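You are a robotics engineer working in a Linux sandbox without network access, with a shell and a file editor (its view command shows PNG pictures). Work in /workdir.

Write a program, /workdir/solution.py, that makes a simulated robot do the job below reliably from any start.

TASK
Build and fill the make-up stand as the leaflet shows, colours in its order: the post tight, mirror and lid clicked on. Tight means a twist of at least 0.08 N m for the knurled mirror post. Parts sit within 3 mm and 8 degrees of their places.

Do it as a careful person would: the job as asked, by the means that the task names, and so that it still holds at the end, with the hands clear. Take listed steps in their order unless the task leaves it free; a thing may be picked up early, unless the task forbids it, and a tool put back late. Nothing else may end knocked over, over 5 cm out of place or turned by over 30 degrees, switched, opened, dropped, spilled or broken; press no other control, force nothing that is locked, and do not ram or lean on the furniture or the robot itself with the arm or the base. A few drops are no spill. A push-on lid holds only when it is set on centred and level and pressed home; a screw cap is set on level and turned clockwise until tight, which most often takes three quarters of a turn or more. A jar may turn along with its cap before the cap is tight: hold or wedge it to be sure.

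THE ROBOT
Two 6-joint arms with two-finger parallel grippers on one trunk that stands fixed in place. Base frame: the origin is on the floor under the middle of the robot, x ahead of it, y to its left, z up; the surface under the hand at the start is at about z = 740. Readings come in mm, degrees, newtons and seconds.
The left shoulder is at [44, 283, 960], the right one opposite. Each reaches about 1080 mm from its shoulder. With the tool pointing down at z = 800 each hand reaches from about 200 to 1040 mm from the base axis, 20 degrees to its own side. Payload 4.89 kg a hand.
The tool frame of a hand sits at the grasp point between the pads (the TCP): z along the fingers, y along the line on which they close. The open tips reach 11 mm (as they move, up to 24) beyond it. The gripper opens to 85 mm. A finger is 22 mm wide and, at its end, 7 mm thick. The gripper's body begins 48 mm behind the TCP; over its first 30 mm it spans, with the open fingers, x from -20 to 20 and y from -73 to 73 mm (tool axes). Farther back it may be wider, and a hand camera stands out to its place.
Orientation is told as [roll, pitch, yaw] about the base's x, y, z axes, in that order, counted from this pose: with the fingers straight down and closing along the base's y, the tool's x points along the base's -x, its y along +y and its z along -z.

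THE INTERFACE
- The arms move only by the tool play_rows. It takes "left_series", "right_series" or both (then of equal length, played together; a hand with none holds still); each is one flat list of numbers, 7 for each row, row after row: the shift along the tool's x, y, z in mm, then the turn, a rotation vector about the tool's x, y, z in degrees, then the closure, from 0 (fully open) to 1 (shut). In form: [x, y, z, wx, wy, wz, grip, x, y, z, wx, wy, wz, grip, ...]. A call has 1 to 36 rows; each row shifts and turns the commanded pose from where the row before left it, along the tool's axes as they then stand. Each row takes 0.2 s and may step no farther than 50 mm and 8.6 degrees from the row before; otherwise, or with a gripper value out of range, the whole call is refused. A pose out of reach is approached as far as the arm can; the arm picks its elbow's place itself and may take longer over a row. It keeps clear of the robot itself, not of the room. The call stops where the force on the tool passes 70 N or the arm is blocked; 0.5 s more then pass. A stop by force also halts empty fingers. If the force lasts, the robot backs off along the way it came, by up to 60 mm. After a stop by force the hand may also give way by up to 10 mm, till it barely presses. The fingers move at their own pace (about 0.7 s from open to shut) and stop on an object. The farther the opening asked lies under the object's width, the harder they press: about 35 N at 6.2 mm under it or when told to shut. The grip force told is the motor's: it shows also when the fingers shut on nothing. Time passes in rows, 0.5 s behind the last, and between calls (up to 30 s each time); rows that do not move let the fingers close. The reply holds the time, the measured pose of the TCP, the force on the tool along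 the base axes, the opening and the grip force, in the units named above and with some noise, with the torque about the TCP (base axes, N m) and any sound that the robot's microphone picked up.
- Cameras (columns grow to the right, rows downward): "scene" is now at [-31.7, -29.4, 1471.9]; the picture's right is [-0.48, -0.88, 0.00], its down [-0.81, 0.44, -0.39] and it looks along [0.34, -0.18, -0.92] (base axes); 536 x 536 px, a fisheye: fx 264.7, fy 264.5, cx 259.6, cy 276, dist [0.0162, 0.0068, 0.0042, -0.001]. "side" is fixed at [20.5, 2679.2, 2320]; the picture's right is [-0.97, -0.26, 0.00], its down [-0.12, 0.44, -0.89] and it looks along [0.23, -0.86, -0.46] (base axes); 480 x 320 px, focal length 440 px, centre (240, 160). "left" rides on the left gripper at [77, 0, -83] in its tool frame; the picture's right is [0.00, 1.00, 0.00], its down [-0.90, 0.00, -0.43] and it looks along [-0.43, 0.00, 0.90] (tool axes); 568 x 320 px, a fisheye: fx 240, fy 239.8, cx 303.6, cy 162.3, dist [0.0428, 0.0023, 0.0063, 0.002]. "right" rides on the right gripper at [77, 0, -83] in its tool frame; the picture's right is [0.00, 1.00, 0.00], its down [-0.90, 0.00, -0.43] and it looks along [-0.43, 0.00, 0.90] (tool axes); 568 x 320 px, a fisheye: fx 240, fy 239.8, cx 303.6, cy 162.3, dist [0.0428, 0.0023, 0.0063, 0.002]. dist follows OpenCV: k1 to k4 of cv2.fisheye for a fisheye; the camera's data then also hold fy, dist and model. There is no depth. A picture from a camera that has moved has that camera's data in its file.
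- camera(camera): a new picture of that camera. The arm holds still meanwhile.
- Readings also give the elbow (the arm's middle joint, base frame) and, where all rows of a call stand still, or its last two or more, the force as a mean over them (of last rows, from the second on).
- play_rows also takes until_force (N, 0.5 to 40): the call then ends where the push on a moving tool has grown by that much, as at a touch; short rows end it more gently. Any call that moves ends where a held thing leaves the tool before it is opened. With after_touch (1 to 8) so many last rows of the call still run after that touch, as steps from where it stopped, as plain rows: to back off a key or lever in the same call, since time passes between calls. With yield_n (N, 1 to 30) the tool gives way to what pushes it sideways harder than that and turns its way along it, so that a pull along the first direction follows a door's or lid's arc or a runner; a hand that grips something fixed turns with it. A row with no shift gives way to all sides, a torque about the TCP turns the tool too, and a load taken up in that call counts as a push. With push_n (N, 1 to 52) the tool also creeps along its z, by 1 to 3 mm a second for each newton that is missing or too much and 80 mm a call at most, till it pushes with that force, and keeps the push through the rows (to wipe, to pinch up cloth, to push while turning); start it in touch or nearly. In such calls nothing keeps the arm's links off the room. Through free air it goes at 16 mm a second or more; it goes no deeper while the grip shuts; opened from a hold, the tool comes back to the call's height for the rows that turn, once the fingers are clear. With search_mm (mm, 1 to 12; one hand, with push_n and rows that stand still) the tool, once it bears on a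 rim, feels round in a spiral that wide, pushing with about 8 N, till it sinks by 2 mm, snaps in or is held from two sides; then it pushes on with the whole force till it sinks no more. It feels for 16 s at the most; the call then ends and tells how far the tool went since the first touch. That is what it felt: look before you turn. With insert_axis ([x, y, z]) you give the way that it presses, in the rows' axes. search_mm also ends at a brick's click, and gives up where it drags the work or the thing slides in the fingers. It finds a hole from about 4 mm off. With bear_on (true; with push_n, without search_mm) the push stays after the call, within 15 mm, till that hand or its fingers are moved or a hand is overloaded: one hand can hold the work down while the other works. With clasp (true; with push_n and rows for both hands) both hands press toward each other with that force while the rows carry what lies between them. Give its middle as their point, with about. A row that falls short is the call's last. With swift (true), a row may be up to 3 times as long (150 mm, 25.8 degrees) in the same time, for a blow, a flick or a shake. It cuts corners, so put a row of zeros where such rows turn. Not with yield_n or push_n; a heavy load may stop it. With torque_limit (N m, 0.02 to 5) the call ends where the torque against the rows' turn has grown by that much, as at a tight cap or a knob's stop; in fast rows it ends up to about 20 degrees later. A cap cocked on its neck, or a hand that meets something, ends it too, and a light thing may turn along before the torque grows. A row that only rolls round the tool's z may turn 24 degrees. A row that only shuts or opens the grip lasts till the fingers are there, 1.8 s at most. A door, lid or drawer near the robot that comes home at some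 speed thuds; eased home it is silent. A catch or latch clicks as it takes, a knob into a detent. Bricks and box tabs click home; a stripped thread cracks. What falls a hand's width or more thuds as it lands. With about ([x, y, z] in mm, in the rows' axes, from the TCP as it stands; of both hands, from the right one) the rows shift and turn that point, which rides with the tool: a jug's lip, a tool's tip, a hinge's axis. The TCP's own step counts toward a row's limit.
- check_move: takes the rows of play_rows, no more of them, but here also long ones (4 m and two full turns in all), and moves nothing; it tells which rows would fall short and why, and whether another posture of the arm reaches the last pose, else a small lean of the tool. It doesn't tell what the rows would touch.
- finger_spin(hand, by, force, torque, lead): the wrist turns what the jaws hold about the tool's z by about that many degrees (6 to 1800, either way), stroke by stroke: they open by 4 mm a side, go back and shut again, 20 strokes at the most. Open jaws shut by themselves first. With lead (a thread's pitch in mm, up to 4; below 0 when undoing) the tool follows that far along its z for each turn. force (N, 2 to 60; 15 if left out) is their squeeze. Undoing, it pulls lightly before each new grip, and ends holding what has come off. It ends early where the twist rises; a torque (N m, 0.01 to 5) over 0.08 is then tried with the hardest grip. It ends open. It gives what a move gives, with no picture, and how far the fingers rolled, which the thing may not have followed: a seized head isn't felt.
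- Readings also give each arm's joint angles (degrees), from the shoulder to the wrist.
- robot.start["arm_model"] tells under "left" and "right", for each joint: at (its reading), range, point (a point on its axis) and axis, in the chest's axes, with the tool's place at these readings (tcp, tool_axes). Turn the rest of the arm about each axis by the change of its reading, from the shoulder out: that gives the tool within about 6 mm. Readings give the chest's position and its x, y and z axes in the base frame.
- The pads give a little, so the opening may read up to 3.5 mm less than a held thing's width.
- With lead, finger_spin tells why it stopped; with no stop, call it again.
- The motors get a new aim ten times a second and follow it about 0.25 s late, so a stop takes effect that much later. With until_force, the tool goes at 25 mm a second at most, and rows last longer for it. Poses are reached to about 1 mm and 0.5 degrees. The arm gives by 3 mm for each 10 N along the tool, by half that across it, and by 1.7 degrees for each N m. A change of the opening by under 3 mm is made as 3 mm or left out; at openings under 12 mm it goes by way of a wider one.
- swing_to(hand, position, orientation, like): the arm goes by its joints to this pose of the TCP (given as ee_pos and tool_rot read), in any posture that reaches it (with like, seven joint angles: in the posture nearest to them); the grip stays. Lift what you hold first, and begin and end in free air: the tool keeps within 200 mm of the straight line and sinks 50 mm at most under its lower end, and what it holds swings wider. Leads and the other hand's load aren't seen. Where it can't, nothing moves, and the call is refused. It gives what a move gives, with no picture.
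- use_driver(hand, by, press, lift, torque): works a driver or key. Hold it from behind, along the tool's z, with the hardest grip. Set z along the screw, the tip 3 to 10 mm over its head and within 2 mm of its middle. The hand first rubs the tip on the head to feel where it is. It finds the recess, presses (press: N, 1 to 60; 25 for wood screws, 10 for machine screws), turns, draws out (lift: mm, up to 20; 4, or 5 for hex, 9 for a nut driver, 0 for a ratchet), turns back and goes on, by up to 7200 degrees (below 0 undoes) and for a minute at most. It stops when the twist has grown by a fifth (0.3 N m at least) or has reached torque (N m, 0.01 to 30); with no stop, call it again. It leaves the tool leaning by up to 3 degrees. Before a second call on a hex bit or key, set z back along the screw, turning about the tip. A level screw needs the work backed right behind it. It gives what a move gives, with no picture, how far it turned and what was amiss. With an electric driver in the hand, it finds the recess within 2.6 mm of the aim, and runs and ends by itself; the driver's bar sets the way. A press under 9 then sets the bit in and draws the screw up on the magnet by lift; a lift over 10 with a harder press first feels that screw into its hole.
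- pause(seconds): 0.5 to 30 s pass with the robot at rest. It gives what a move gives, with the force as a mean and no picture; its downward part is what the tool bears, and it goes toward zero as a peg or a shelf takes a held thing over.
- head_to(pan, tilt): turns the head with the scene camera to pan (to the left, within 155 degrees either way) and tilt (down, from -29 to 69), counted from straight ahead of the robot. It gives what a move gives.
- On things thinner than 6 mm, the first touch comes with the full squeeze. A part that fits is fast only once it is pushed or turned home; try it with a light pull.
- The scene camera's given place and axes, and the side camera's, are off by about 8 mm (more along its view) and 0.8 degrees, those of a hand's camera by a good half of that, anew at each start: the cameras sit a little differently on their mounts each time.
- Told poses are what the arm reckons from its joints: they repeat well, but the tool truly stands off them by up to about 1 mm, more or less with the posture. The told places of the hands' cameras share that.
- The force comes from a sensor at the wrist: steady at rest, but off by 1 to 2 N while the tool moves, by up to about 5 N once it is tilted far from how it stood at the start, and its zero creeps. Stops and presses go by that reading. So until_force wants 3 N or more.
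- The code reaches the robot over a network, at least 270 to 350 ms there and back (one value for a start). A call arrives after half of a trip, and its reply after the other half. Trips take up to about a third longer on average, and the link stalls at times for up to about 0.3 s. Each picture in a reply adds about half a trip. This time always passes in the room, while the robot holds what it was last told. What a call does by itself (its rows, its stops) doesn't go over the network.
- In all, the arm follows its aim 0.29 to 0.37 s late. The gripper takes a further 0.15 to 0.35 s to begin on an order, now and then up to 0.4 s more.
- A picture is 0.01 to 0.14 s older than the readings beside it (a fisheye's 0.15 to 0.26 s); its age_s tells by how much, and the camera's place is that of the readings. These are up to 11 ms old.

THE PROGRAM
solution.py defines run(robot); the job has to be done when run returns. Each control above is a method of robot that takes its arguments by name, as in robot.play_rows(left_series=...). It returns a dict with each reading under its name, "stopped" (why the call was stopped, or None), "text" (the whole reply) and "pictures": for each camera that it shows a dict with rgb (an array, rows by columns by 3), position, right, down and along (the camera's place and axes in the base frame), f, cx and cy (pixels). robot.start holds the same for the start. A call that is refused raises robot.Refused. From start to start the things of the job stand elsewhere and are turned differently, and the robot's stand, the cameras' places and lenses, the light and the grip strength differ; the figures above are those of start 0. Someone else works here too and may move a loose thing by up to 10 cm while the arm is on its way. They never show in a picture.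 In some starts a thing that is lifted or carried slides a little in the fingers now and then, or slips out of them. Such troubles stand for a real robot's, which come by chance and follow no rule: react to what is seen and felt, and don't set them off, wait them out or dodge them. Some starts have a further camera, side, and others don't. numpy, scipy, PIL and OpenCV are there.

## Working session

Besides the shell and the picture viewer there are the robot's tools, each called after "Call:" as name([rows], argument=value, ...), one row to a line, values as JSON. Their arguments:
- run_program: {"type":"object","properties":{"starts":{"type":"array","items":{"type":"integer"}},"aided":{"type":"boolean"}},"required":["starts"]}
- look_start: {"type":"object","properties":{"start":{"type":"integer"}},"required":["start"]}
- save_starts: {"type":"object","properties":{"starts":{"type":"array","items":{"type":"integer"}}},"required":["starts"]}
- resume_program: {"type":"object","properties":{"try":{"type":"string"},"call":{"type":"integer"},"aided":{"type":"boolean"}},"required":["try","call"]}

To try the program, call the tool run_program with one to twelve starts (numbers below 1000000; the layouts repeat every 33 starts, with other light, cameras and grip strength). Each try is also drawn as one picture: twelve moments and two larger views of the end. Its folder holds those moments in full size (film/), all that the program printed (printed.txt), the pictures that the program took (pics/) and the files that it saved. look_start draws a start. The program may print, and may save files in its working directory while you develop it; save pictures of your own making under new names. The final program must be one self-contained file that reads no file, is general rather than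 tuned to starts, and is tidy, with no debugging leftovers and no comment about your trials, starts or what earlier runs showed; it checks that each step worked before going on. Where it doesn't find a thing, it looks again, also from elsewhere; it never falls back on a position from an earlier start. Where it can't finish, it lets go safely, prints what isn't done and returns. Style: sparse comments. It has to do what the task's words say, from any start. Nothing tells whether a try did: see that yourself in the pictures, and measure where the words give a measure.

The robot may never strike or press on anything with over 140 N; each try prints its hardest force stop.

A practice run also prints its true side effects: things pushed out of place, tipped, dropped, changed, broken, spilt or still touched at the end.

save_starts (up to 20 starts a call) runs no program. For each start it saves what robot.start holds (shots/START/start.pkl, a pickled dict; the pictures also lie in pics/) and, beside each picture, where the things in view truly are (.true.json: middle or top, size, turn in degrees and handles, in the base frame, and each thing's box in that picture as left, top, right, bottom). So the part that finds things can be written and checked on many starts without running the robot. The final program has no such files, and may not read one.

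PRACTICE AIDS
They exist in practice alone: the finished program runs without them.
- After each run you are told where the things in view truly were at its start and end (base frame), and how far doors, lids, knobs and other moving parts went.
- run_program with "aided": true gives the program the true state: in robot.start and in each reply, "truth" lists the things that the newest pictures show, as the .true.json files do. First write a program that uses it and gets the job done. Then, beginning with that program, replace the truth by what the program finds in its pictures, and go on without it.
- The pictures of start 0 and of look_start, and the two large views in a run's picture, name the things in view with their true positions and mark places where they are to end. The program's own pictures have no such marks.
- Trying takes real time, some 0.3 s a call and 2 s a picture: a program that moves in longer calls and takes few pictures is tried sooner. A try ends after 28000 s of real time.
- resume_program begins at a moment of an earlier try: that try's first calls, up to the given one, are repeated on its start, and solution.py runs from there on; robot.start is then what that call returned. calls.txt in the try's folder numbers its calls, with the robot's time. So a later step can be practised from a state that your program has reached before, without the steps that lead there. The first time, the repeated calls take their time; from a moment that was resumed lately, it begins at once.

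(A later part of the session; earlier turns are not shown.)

View /tmp/left.png

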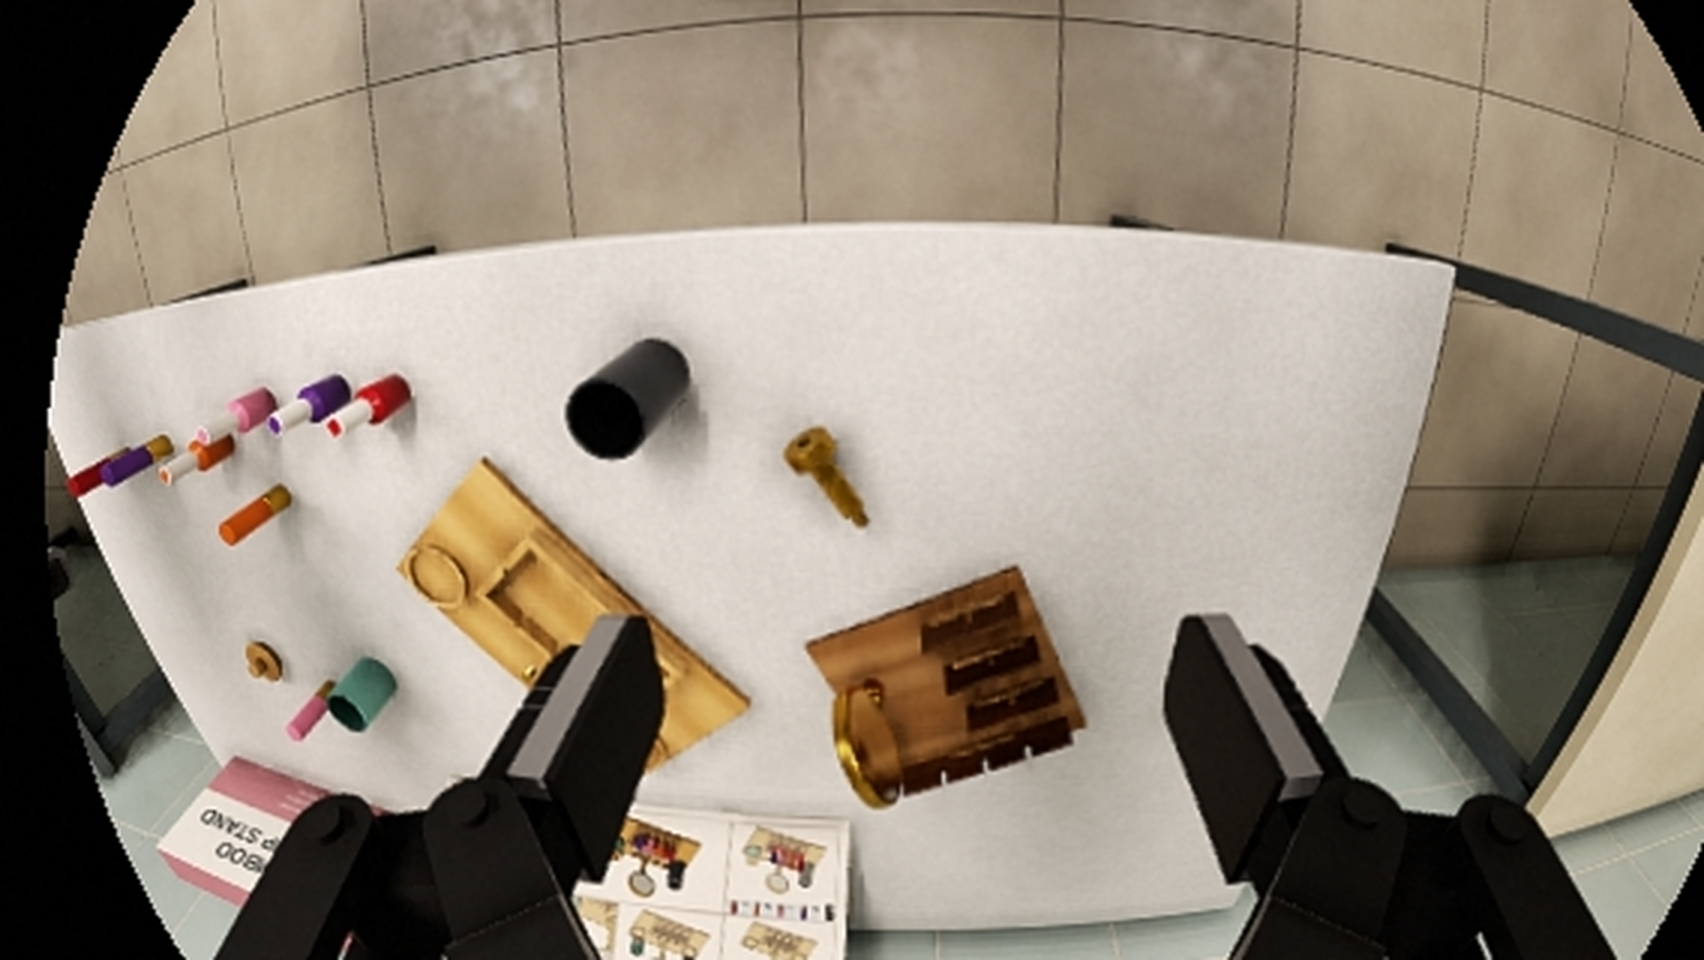

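View /tmp/scene.png

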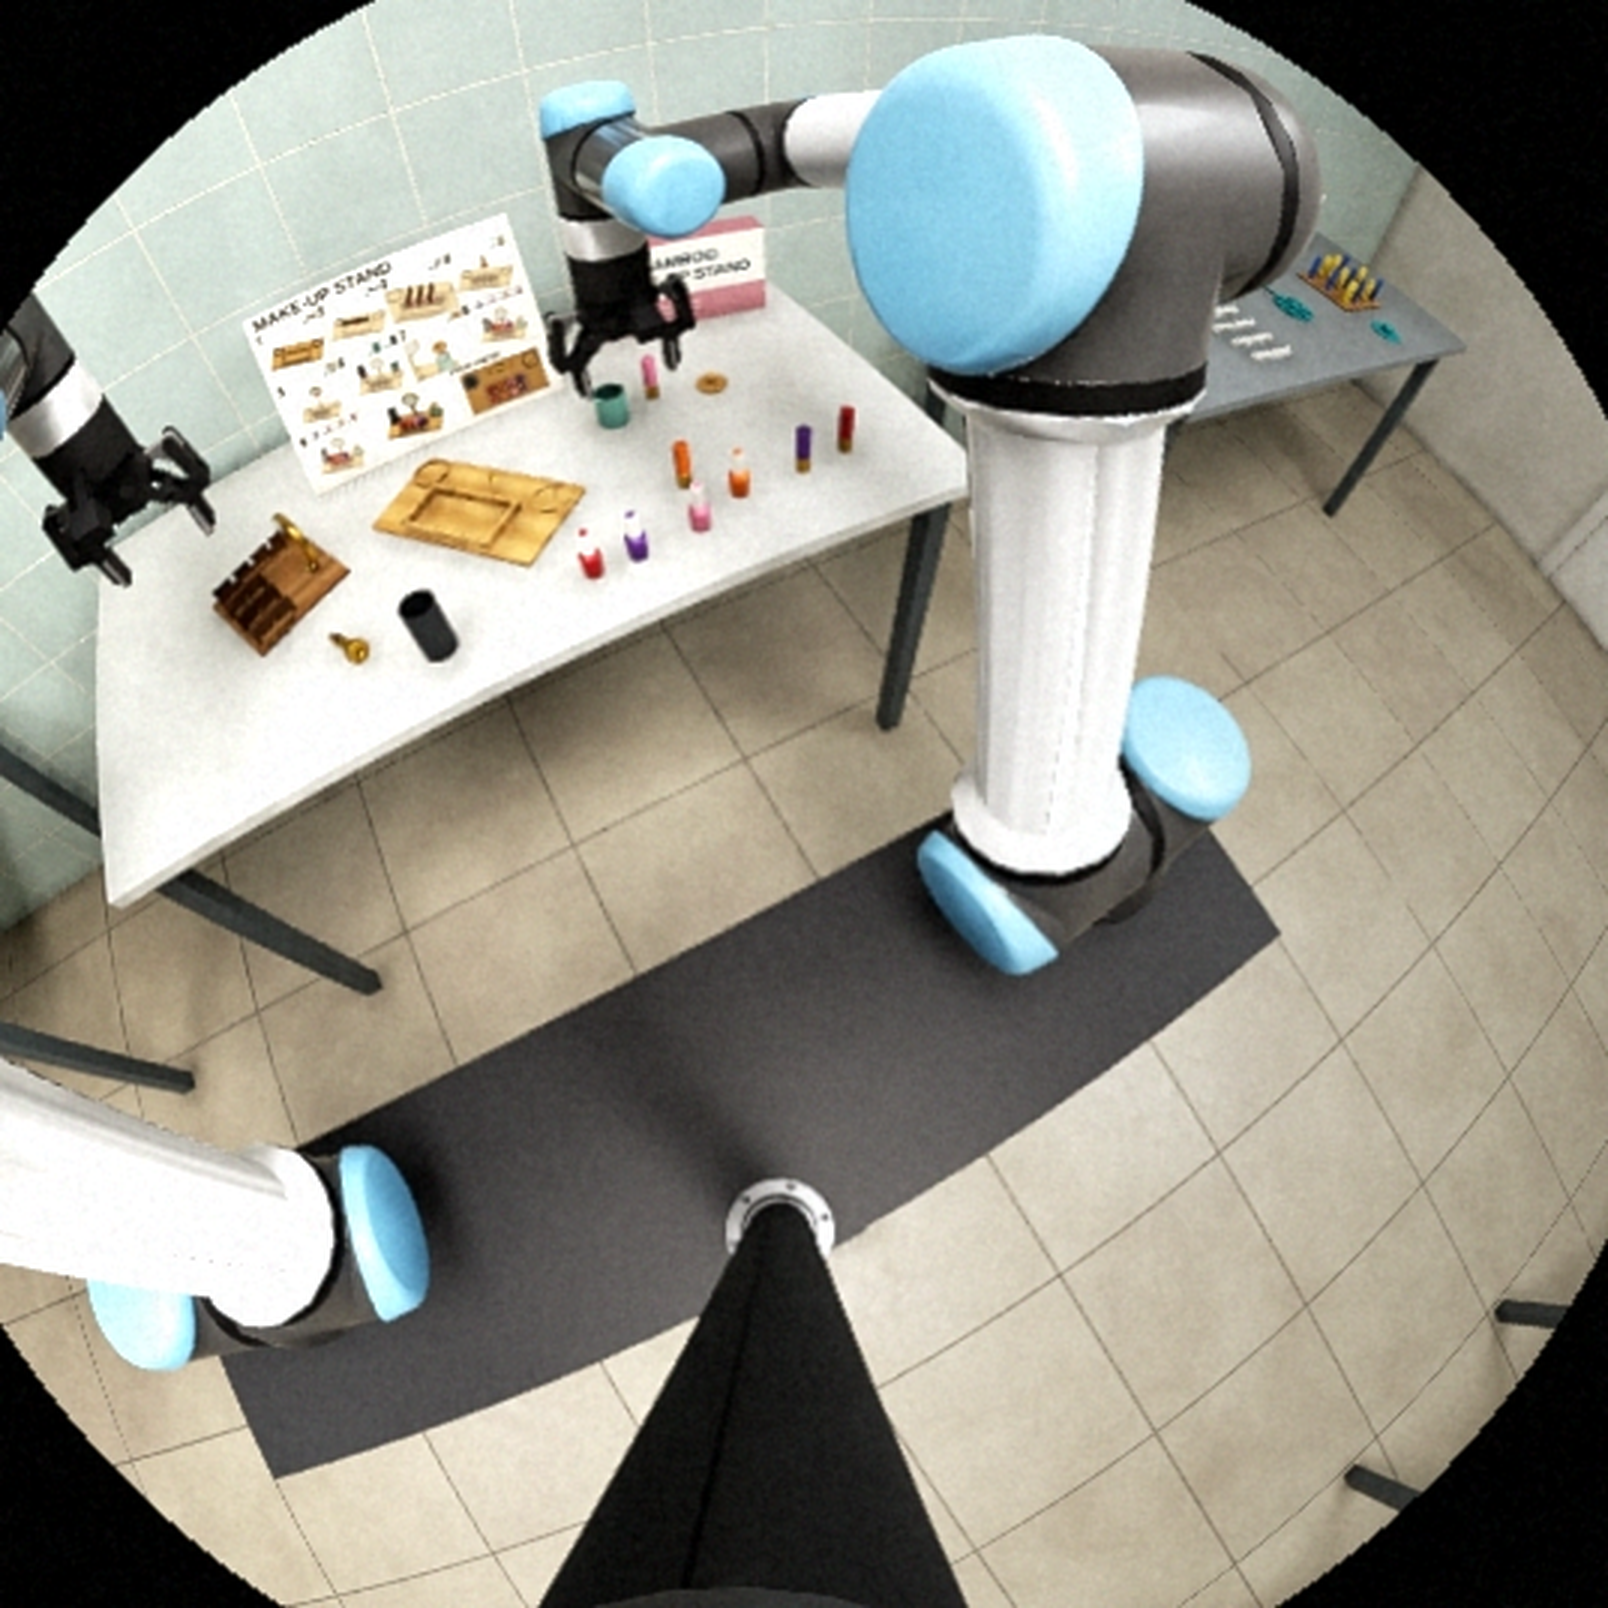

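```bash
cd /workdir; cat > cam.py <<'E'
import numpy as np, cv2
def project(p, X):
    X=np.asarray(X,float)
    R=np.array([p['right'],p['down'],p['along']],float)
    c=(X-np.asarray(p['position']))@R.T
    r=np.hypot(c[...,0],c[...,1])+1e-9
    if 'dist' in p and p.get('model')=='fisheye':
        th=np.arctan2(r,c[...,2]); k=p['dist']; t2=th*th
        d=th*(1+t2*(k[0]+t2*(k[1]+t2*(k[2]+t2*k[3]))))
    else:
        d=r/c[...,2]
    return np.stack([p['cx']+p['f']*d*c[...,0]/r, p['cy']+p.get('fy',p['f'])*d*c[...,1]/r],-1)
def ortho(p,x0,x1,y0,y1,z,res):
    xs=np.arange(x1,x0,-res); ys=np.arange(y1,y0,-res)
    X=np.stack([*np.meshgrid(xs,ys,indexing='ij'),np.full((len(xs),len(ys)),z)],-1)
    uv=project(p,X).astype(np.float32)
    return cv2.remap(p['rgb'],uv[...,0],uv[...,1],cv2.INTER_CUBIC)
E
python3 -c "
import pickle,numpy as np,cv2
from cam import *
for g in range(3):
  ims=[]
  for s in range(g*12,min(33,g*12+12)):
    d=pickle.load(open(f'shots/{s}/start.pkl','rb'))
    im=ortho(d['pictures']['scene'],450,1500,-850,850,740,2.8)
    cv2.putText(im,str(s),(5,25),0,1,(255,0,0),2)
    ims.append(im)
  while len(ims)<12: ims.append(ims[0]*0)
  cv2.imwrite(f'/tmp/m{g}.png',np.vstack([np.hstack(ims[i*3:i*3+3]) for i in range(4)])[...,::-1])
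"
```

```text
(no output)
```

View /tmp/m0.png

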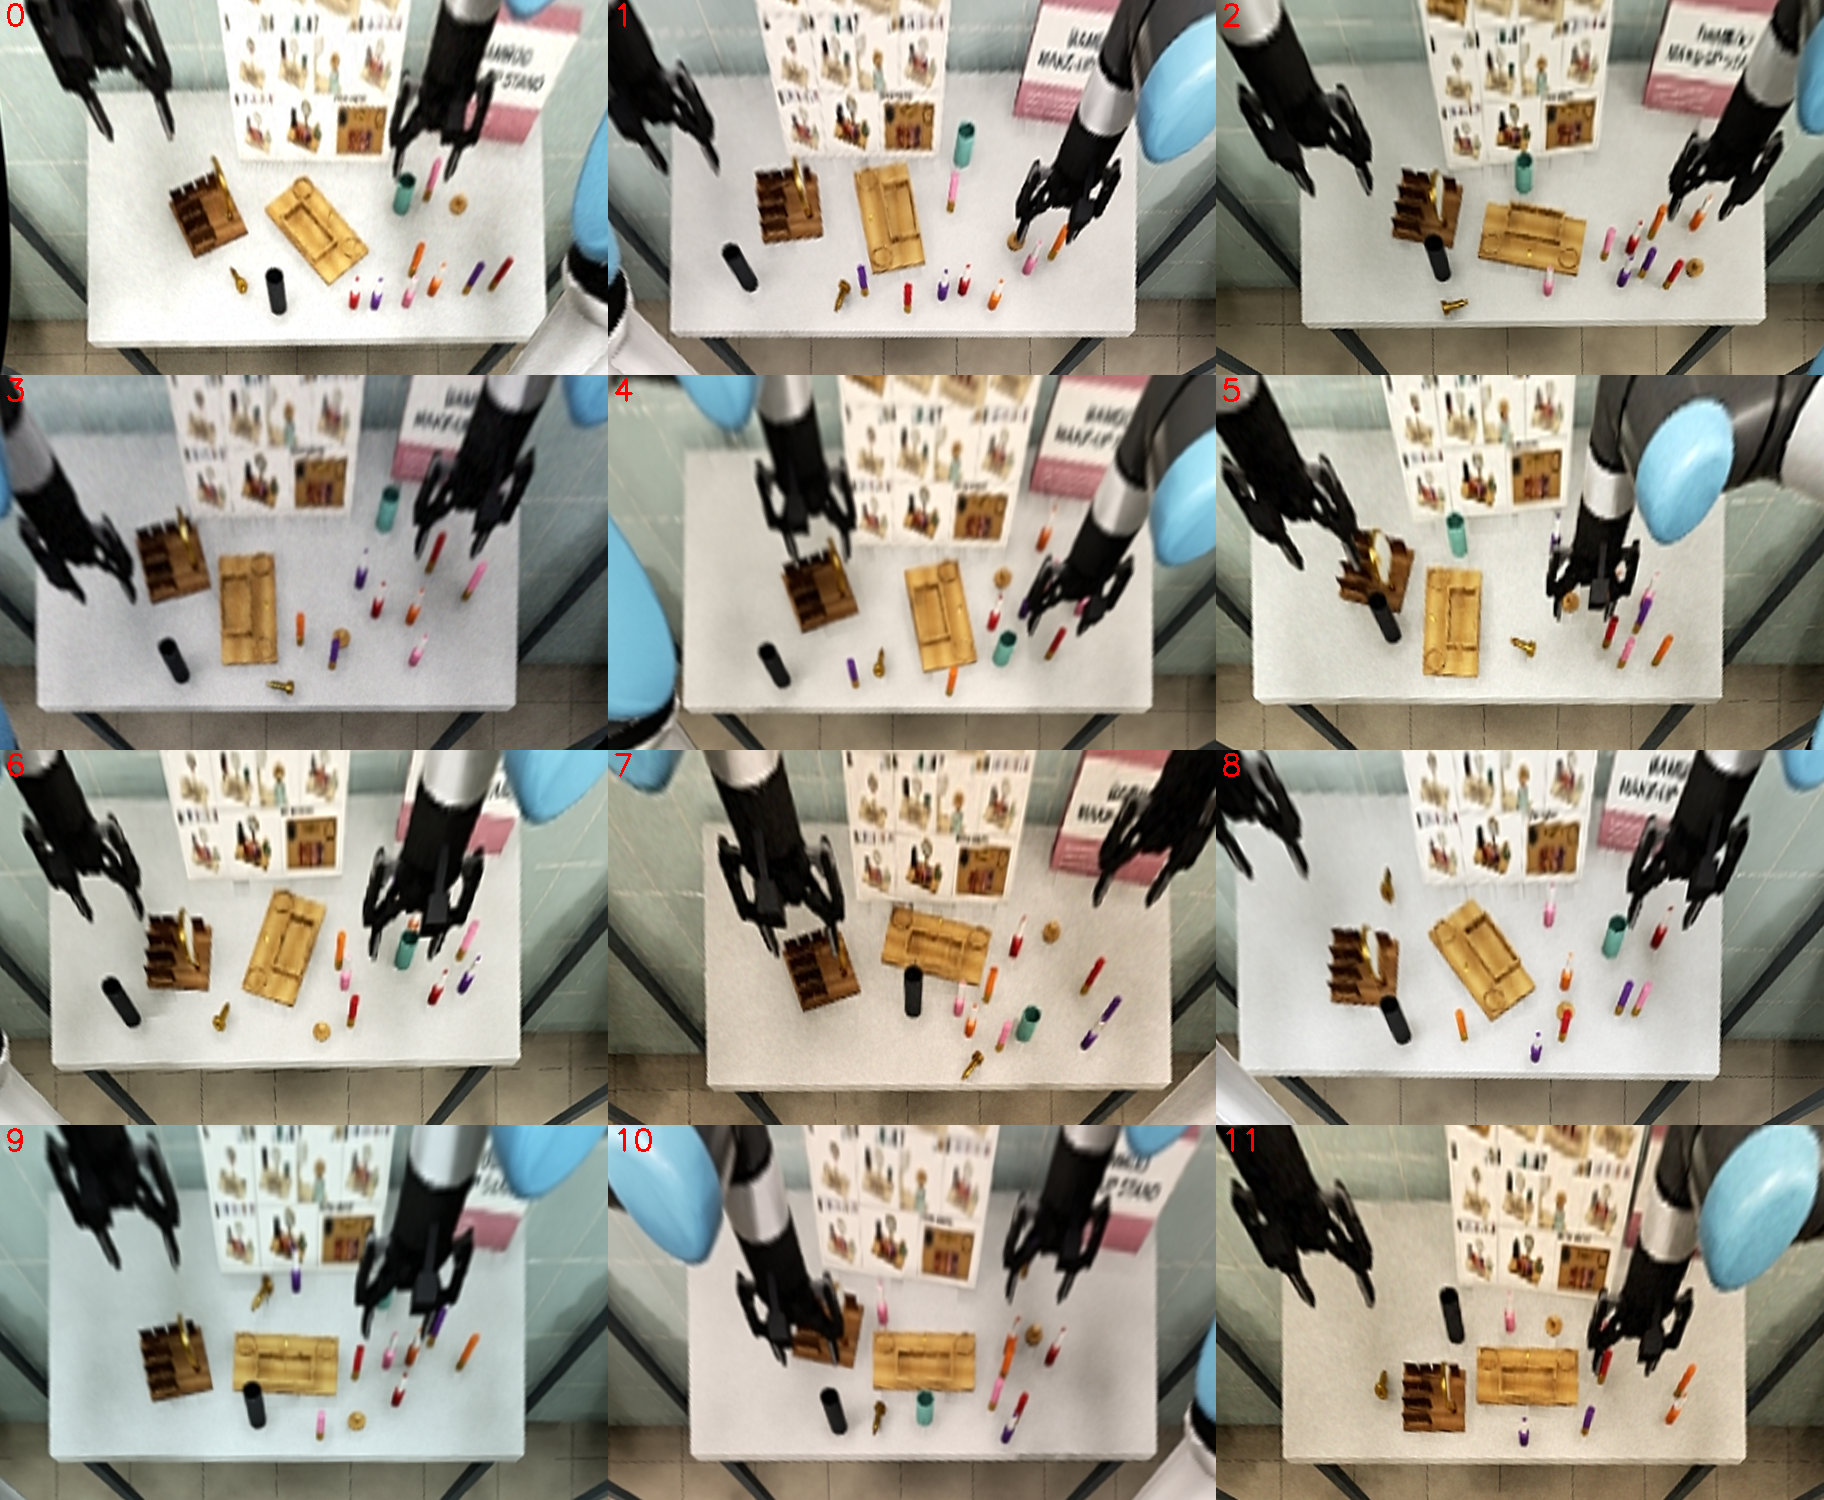

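View /tmp/m1.png

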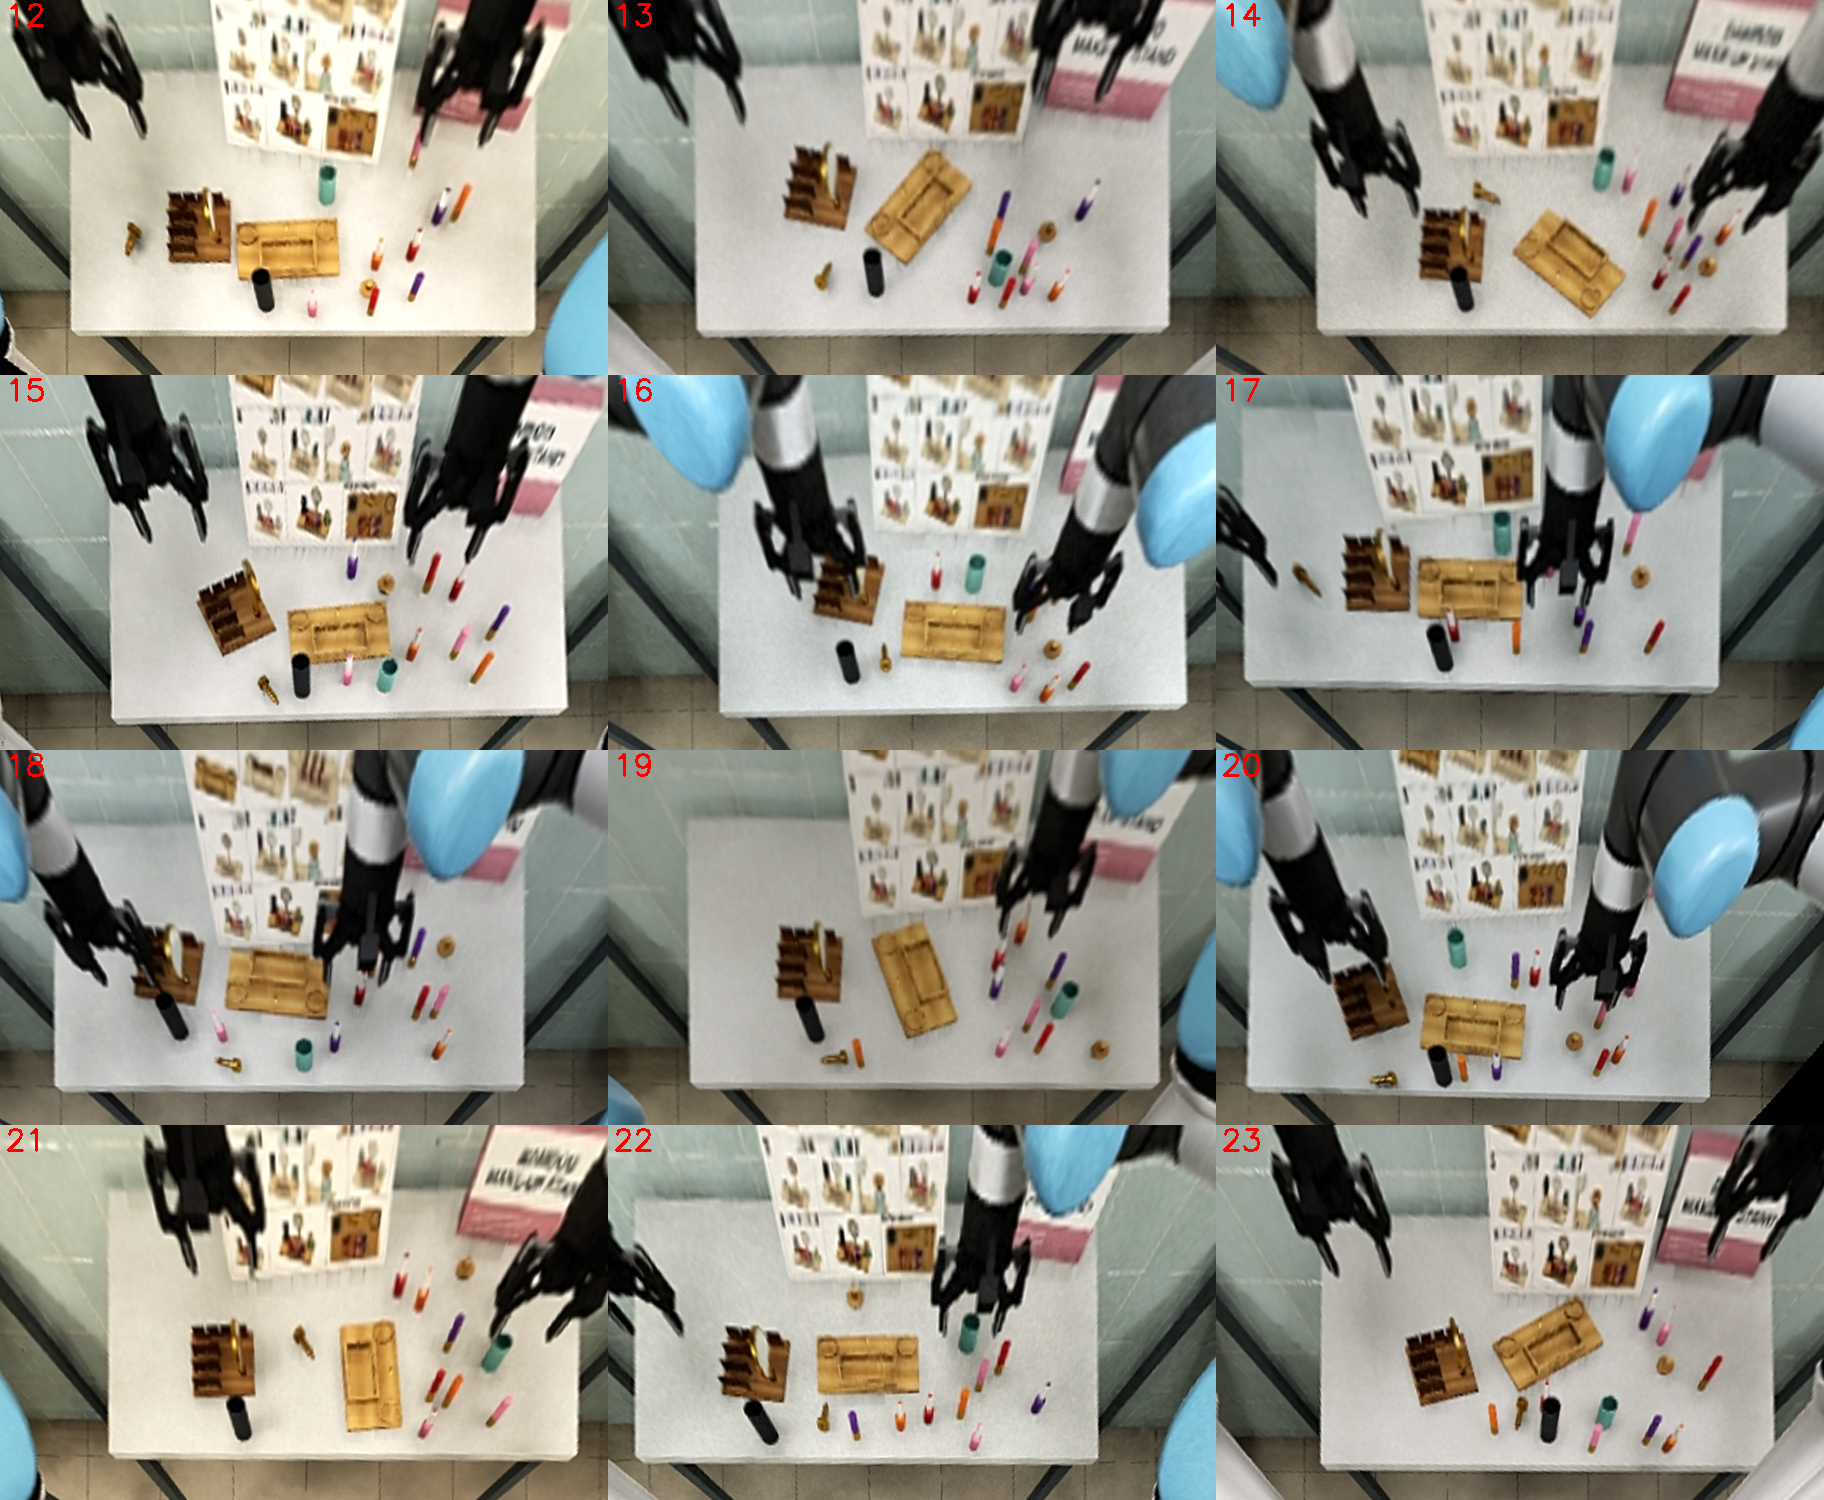

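View /tmp/m2.png

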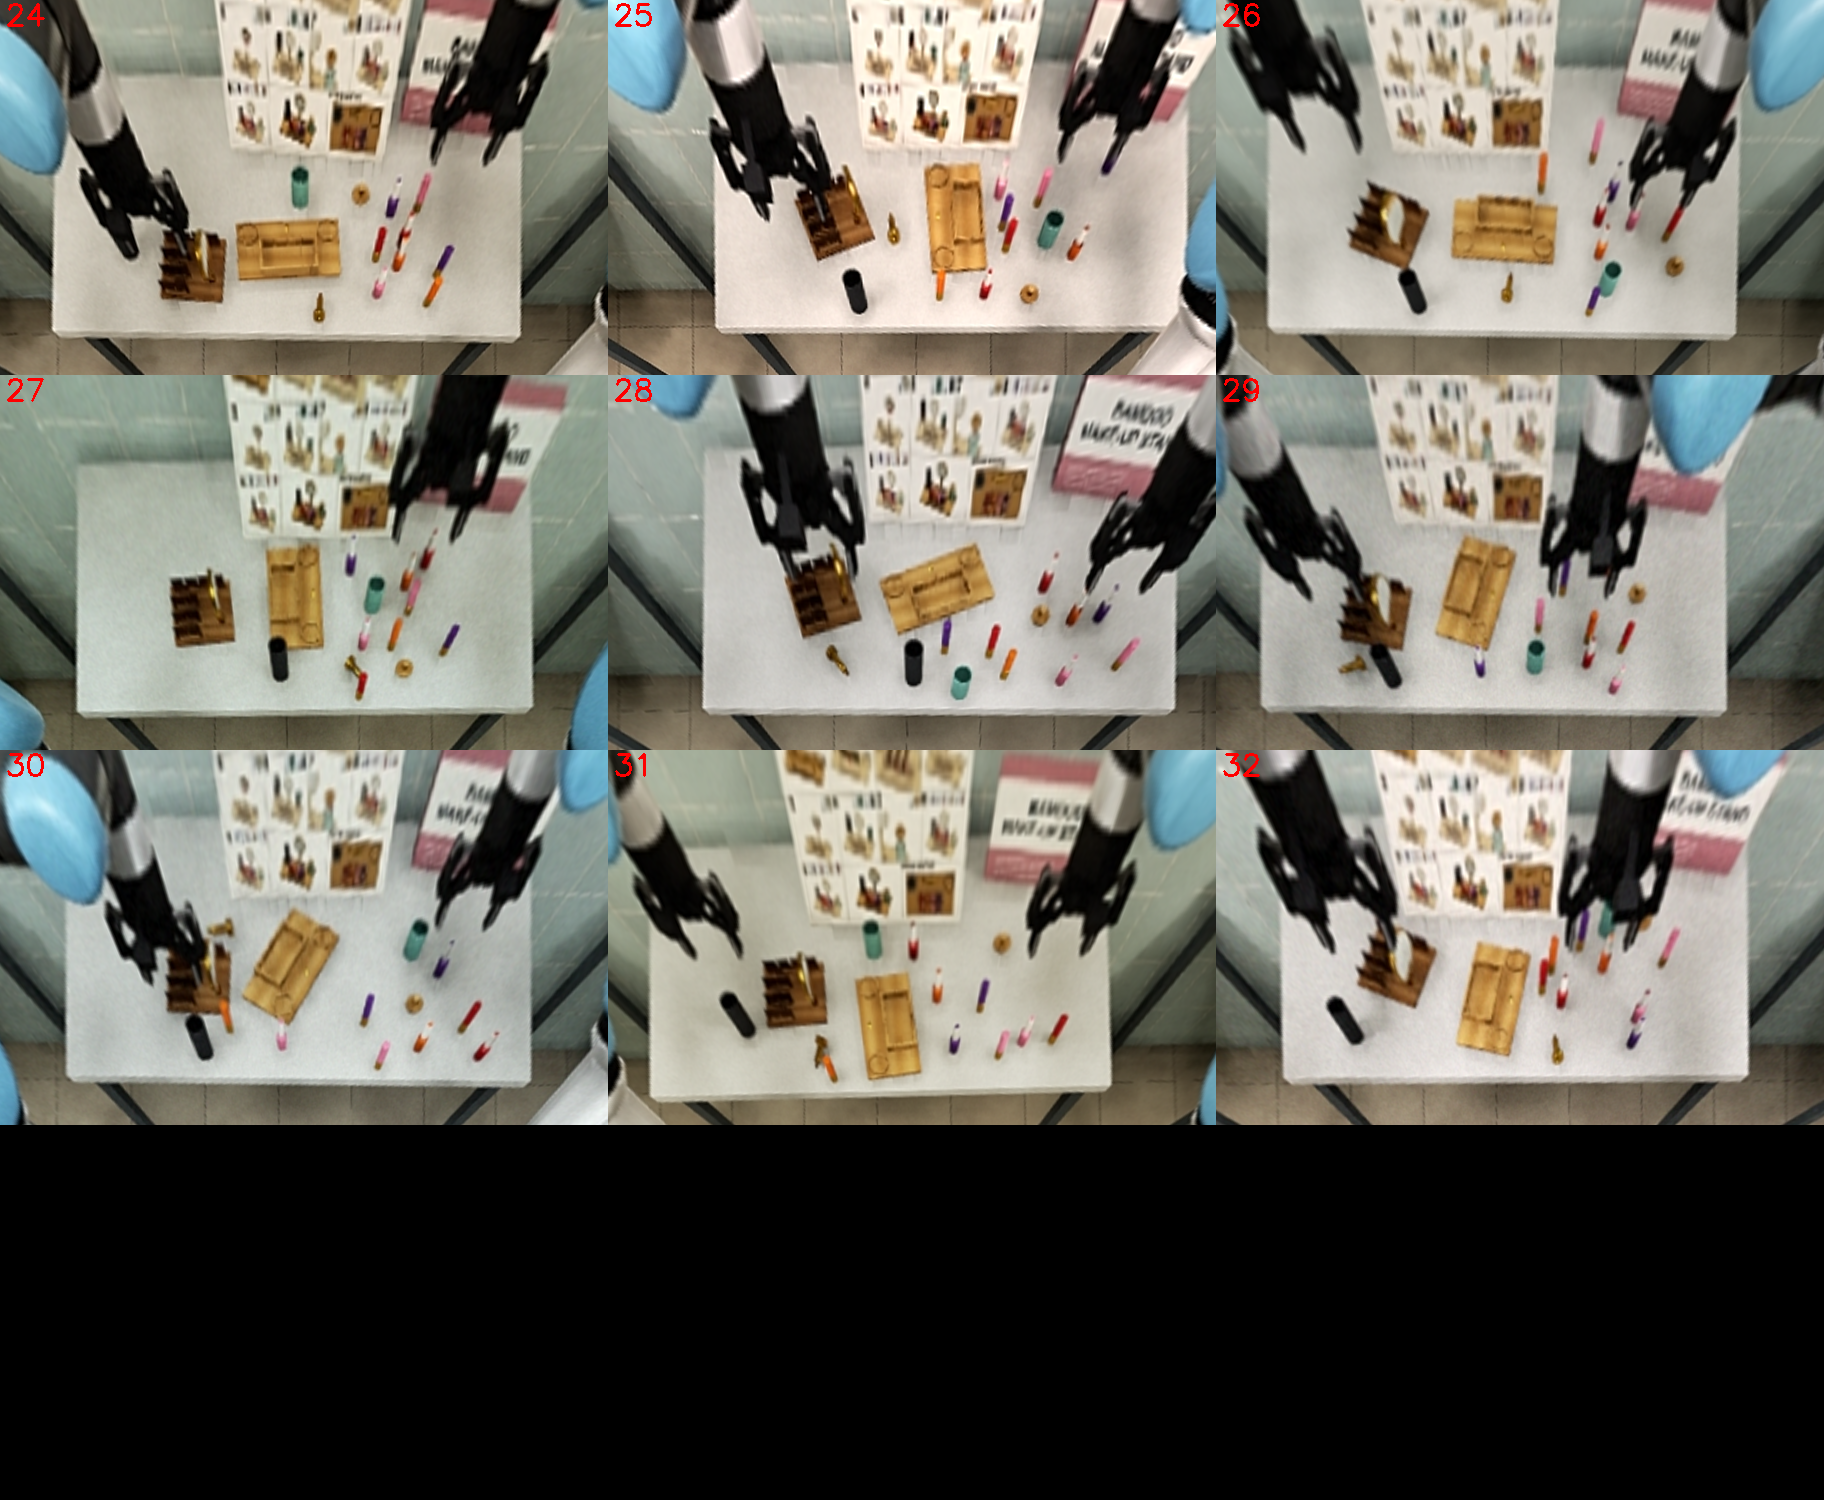

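```bash
cd /workdir; cat > lib0.py <<'E'
import numpy as np, pickle
from scipy.spatial.transform import Rotation as Rot
R0=np.diag([-1.,1,-1])
def rpy(r,p,y): return Rot.from_euler('xyz',[r,p,y],degrees=True).as_matrix()@R0
class Bot:
    def __init__(s,robot):
        s.r=robot; s.last=robot.start; s.g={'left':0.,'right':0.}; s.n=0
    def pose(s,h): return np.array(s.last[h+'_ee_pos'],float), rpy(*s.last[h+'_tool_rot'])
    def rows(s,h,p,R,step=45,ang=8,start=None):
        p0,Ra=start or s.pose(h)
        rv=Rot.from_matrix(Ra.T@R).as_rotvec()
        n=int(max(1,np.ceil(np.linalg.norm(p-p0)/step),np.ceil(np.degrees(np.linalg.norm(rv))/ang)))
        out=[]
        for i in range(n):
            Ri=Ra@Rot.from_rotvec(rv*i/n).as_matrix()
            out.append([*(Ri.T@(p-p0)/n),*np.degrees(rv/n),s.g[h]])
        return out
    def play(s,h,rows,**k):
        for i in range(0,len(rows),36):
            s.last=s.r.play_rows(**{h+'_series':[float(v) for r in rows[i:i+36] for v in r]},**k)
            if s.last['stopped']: print('STOP',s.last['stopped']); break
        return s.last
    def go(s,h,p,R,step=45,**k):
        p=np.array(p,float)
        r=s.play(h,s.rows(h,p,R,step),**k)
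        q,Q=s.pose(h)
        print(h,'go',p.round(1),'err',(q-p).round(1),np.degrees(Rot.from_matrix(Q@R.T).as_rotvec()).round(1),'F',r[h+'_force'],'t',r['time_s'],list(r.get('pictures',{})))
        return r
    def grip(s,h,w):
        s.g[h]=float(np.clip(1-w/85,0,1)); r=s.play(h,[[0]*6+[s.g[h]]]); print(h,'grip',w,r[h+'_width'],r[h+'_gripper_force']); return r
    def snap(s,c,name):
        r=s.r.camera(camera=c); p=r['pictures'][c]
        pickle.dump({'p':p,'r':{k:v for k,v in r.items() if k!='pictures'}},open(f'{name}.pkl','wb'))
        return p
E
cat lib0.py > solution.py; cat >> solution.py <<'E'
def run(robot):
    b=Bot(robot)
    r=b.go('right',[600,-450,1100],rpy(0,0,0)); print(r['text'])
    b.go('left',[800,100,1050],rpy(0,-50,0)); b.snap('left','leaf0')
    i=1
    for z in (1020,920,860):
        for y in (200,100,0):
            b.go('left',[980+(z-860)*0.3,y,z+40],rpy(0,-50,0)); b.snap('left',f'leaf{i}'); i+=1
    b.go('left',[800,100,1050],rpy(0,0,0))
    b.go('left',[900,-53,930],rpy(0,0,0)); b.snap('left','base0')
    b.go('left',[880,-53,870],rpy(0,25,0)); b.snap('left','base1')
    b.go('left',[900,250,960],rpy(0,0,0)); b.snap('left','rack0')
    b.go('left',[900,260,920],rpy(0,0,90)); b.snap('left','rack1')
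    b.go('left',[900,230,920],rpy(0,0,-90)); b.snap('left','rack2')
    b.go('left',[740,172,900],rpy(0,0,0))
    b.go('left',[740,172,810],rpy(0,0,0)); r=b.snap('left','post0')
    print(b.last['text'])
E
```

```text
(no output)
```

Call:
run_program(starts=[0], aided=true)

```text
start 0: the program ran to its end; ended at 54 s after 35 calls; force stops 0; side effects: none; picture: runs/003_start0/film.png
truly, at the start (base frame, mm): bamboo stand base middle [867.0, -53.0, 755.0], turned -141.0 degrees; long divider middle [971.0, 280.0, 763.0], turned -66.0 degrees; short divider middle [914.0, 298.0, 763.0], turned -66.0 degrees; short divider middle [873.0, 279.0, 763.0], turned -66.0 degrees; short divider middle [834.0, 261.0, 763.0], turned -66.0 degrees; black brush cup middle [658.0, 57.0, 783.0], turned 36.0 degrees; teal cotton pot middle [941.0, -292.0, 768.0], turned 58.0 degrees; red lipstick middle [705.0, -545.0, 776.0], turned -131.0 degrees; red nail polish middle [661.0, -154.0, 776.0], turned 49.0 degrees; orange lipstick middle [746.0, -319.0, 776.0], turned 25.0 degrees; orange nail polish middle [694.0, -375.0, 776.0], turned -120.0 degrees; pink lipstick middle [965.0, -366.0, 776.0], turned -14.0 degrees; pink nail polish middle [662.0, -302.0, 776.0], turned -86.0 degrees; purple lipstick middle [694.0, -471.0, 776.0], turned -140.0 degrees; purple nail polish middle [657.0, -213.0, 776.0], turned 22.0 degrees; knurled mirror post middle [732.0, 172.0, 751.0], turned 101.0 degrees
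truly, at the end (base frame, mm): bamboo stand base middle [867.0, -53.0, 755.0], turned -141.0 degrees; long divider middle [971.0, 280.0, 763.0], turned -66.0 degrees; short divider middle [914.0, 298.0, 763.0], turned -66.0 degrees; short divider middle [873.0, 279.0, 763.0], turned -66.0 degrees; short divider middle [834.0, 261.0, 763.0], turned -66.0 degrees; black brush cup middle [658.0, 57.0, 783.0], turned 36.0 degrees; teal cotton pot middle [941.0, -292.0, 768.0], turned 58.0 degrees; red lipstick middle [705.0, -545.0, 776.0], turned -131.0 degrees; red nail polish middle [661.0, -154.0, 776.0], turned 49.0 degrees; orange lipstick middle [746.0, -319.0, 776.0], turned 25.0 degrees; orange nail polish middle [694.0, -375.0, 776.0], turned -120.0 degrees; pink lipstick middle [965.0, -366.0, 776.0], turned -14.0 degrees; pink nail polish middle [662.0, -302.0, 776.0], turned -86.0 degrees; purple lipstick middle [694.0, -471.0, 776.0], turned -140.0 degrees; purple nail polish middle [657.0, -213.0, 776.0], turned 22.0 degrees; knurled mirror post middle [732.0, 172.0, 751.0], turned 101.0 degrees
1], [0.0001, 1.0, 0.0], [0.0001, 0.0, 1.0]]
head pan, tilt: [-28.4, 67.3]
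left go [ 800.  100. 1050.] err [-1.2  0.2  0. ] [0.1 0.1 0.3] F [1.4, 1.3, 1.6] t 4.7 []
left go [1028.  200. 1060.] err [ 0.9 -0.7  0.5] [ 0.1  0.3 -0.2] F [1.6, 1.4, 0.8] t 7.4 []
left go [1028.  100. 1060.] err [-0.1 -0.4  0.1] [-0.2 -0.3 -0.2] F [1.8, 1.4, 0.9] t 9.6 []
left go [1028.    0. 1060.] err [-0.5 29.8 -0.3] [ 0.1 -0.5  0.2] F [1.9, 0.9, 1.4] t 12.1 []
left go [998. 200. 960.] err [-0.3 -0.2  0.2] [-0.2 -0.1 -0. ] F [2.0, 1.1, 0.5] t 14.8 []
left go [998. 100. 960.] err [-0.2 -0.1 -0.5] [0.  0.3 0. ] F [2.0, 1.3, 0.8] t 17.0 []
left go [998.   0. 960.] err [ 0.  -0.5 -0.1] [0.  0.2 0. ] F [2.3, 1.2, 1.3] t 19.3 []
left go [980. 200. 900.] err [ 1.1 -0.6  0.3] [-0.  -0.2 -0.1] F [2.2, 1.1, 0.8] t 22.7 []
left go [980. 100. 900.] err [-0.2  1.5 -0.2] [-0.  -0.2 -0.1] F [2.1, 0.9, 0.5] t 25.7 []
left go [980.   0. 900.] err [-0.4  0.2 -0.4] [0.1 0.2 0.1] F [1.9, 1.5, 0.7] t 27.9 []
left go [ 800.  100. 1050.] err [ 0.3 -0.7 -0.1] [-0.1 -0.6 -0.2] F [0.0, -0.2, -0.7] t 30.9 []
left go [900. -53. 930.] err [-52.1  78.4  58.3] [-0.2 -0.   0.4] F [0.8, 0.2, -0.2] t 32.9 []
left go [880. -53. 870.] err [-32.5  76.7 115.8] [ -0.2 -24.9  -0.2] F [0.7, -0.2, -0.5] t 34.7 []
left go [900. 250. 960.] err [-1.4  0.5  0.2] [0.1 0.1 0.3] F [0.8, 0.1, -0.9] t 37.5 []
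left go [900. 260. 920.] err [-0.4  0.5 -0.8] [-0.2  0.  -0.1] F [0.8, -0.1, 0.2] t 41.4 []
left go [900. 230. 920.] err [-0.1 -0.4 -1.1] [0.2 0.2 0.3] F [0.5, -0.1, -0.1] t 47.7 []
left go [740. 172. 900.] err [ 0.2  0.1 -0.1] [-0.  -0.5 -0.1] F [0.6, 0.1, -0.4] t 51.6 []
left go [740. 172. 810.] err [ 0.  -0.2  0.7] [-0.2  0.3 -0.2] F [-0.2, -0.4, -0.6] t 53.0 []
time_s: 53.0
left_ee_pos: [740.0, 171.8, 810.7]
left_tool_rot: [-0.2, 0.3, -0.2]
left_force: [-0.2, -0.4, -0.6]
left_ft_torque: [0.06, -0.01, 0.0]
left_width: 85.2
left_gripper_force: 0.1
left_joint angles: [9.3, 42.6, 0.0, 81.5, 123.8, 89.7, 9.0]
left_elbow: [343.2, 367.0, 1272.9]
right_ee_pos: [599.9, -450.0, 1100.1]
right_tool_rot: [-0.1, 0.0, -0.1]
right_force: [-0.4, 0.2, 0.2]
right_ft_torque: [-0.03, -0.06, 0.0]
right_width: 85.2
right_gripper_force: 0.0
right_joint angles: [-17.5, 4.6, 0.0, 91.5, 96.1, 90.0, -17.4]
right_elbow: [94.0, -424.2, 1383.9]
left joints allow a turn about the tool's z of: [180.0, -160.0]
chest position: [-0.1, -0.1, 960.1]
chest axes: [[1.0, 0.0, 0.0001], [0.0, 1.0, 0.0001], [-0.0001, -0.0001, 1.0]]
head pan, tilt: [-28.4, 67.4]
```

```bash
cd /workdir; ls runs/003_start0 runs/003_start0/pics | head -60; head -30 runs/003_start0/printed.txt; cat runs/003_start0/calls.txt | head -8 | cut -c1-300; cat > mont.py <<'E'
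import pickle,sys,cv2,numpy as np
def mont(ims,out,cols,scale=1,rot=False):
    ims=[cv2.resize(i[::-1,::-1] if rot else i,None,fx=scale,fy=scale,interpolation=cv2.INTER_CUBIC) for i in ims]
    h=max(i.shape[0] for i in ims); w=max(i.shape[1] for i in ims)
    ims=[np.pad(i,((0,h-i.shape[0]),(0,w-i.shape[1]),(0,0))) for i in ims]
    while len(ims)%cols: ims.append(ims[0]*0)
    cv2.imwrite(out,np.vstack([np.hstack(ims[i:i+cols]) for i in range(0,len(ims),cols)])[...,::-1])
if __name__=='__main__':
    d,cols,scale=sys.argv[1],int(sys.argv[2]),float(sys.argv[3])
    mont([pickle.load(open(f'{d}/{n}.pkl','rb'))['p']['rgb'] for n in sys.argv[4:]],'/tmp/m.png',cols,scale,True)
E
python3 mont.py runs/003_start0 3 1 leaf1 leaf2 leaf3 leaf4 leaf5 leaf6 leaf7 leaf8 leaf9
```

```text
runs/003_start0:
base0.pkl
base1.pkl
calls.txt
film
film.png
leaf0.pkl
leaf1.pkl
leaf2.pkl
leaf3.pkl
leaf4.pkl
leaf5.pkl
leaf6.pkl
leaf7.pkl
leaf8.pkl
leaf9.pkl
pics
post0.pkl
printed.txt
rack0.pkl
rack1.pkl
rack2.pkl
solution.py

runs/003_start0/pics:
000_left.json
000_left.png
000_right.json
000_right.png
000_scene.json
000_scene.png
000_side.json
000_side.png
003_left.json
003_left.png
006_left.json
006_left.png
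008_left.json
008_left.png
011_left.json
011_left.png
013_left.json
013_left.png
016_left.json
016_left.png
018_left.json
018_left.png
021_left.json
021_left.png
023_left.json
023_left.png
026_left.json
026_left.png
029_left.json
029_left.png
032_left.json
032_left.png
034_left.json
034_left.png
037_left.json
right go [ 600. -450. 1100.] err [ 0.1 -0.1 -0.3] [ 0.1 -0.1 -0.1] F [-0.1, 0.8, -0.4] t 2.0 []
time_s: 2.0
left_ee_pos: [607.3, 222.8, 1090.3]
left_tool_rot: [0.0, 0.0, 0.0]
left_force: [0.2, -0.1, -0.4]
left_ft_torque: [0.01, 0.04, 0.0]
left_width: 85.2
left_gripper_force: 0.1
left_joint angles: [6.5, 10.3, 0.0, 86.4, 96.8, 90.0, 6.5]
left_elbow: [135.0, 404.1, 1378.0]
right_ee_pos: [600.1, -450.1, 1099.7]
right_tool_rot: [0.1, -0.1, -0.1]
right_force: [-0.1, 0.8, -0.4]
right_ft_torque: [-0.13, -0.01, 0.0]
right_width: 85.2
right_gripper_force: 0.0
right_joint angles: [-17.6, 4.5, 0.0, 91.6, 96.2, 89.9, -17.5]
right_elbow: [94.1, -423.0, 1383.8]
right joints allow a turn about the tool's z of: [190.0, -150.0]
chest position: [0.1, -0.0, 960.1]
chest axes: [[1.0, -0.0001, -0.0001], [0.0001, 1.0, 0.0], [0.0001, 0.0, 1.0]]
head pan, tilt: [-28.4, 67.3]
left go [ 800.  100. 1050.] err [-1.2  0.2  0. ] [0.1 0.1 0.3] F [1.4, 1.3, 1.6] t 4.7 []
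left go [1028.  200. 1060.] err [ 0.9 -0.7  0.5] [ 0.1  0.3 -0.2] F [1.6, 1.4, 0.8] t 7.4 []
left go [1028.  100. 1060.] err [-0.1 -0.4  0.1] [-0.2 -0.3 -0.2] F [1.8, 1.4, 0.9] t 9.6 []
left go [1028.    0. 1060.] err [-0.5 29.8 -0.3] [ 0.1 -0.5  0.2] F [1.9, 0.9, 1.4] t 12.1 []
left go [998. 200. 960.] err [-0.3 -0.2  0.2] [-0.2 -0.1 -0. ] F [2.0, 1.1, 0.5] t 14.8 []
left go [998. 100. 960.] err [-0.2 -0.1 -0.5] [0.  0.3 0. ] F [2.0, 1.3, 0.8] t 17.0 []
left go [998.   0. 960.] err [ 0.  -0.5 -0.1] [0.  0.2 0. ] F [2.3, 1.2, 1.3] t 19.3 []
left go [980. 200. 900.] err [ 1.1 -0.6  0.3] [-0.  -0.2 -0.1] F [2.2, 1.1, 0.8] t 22.7 []
1 2.0 s play_rows
2 4.7 s play_rows
3 5.0 s camera
4 7.4 s play_rows
5 7.8 s camera
6 9.6 s play_rows
7 10.1 s camera
8 12.1 s play_rows
```

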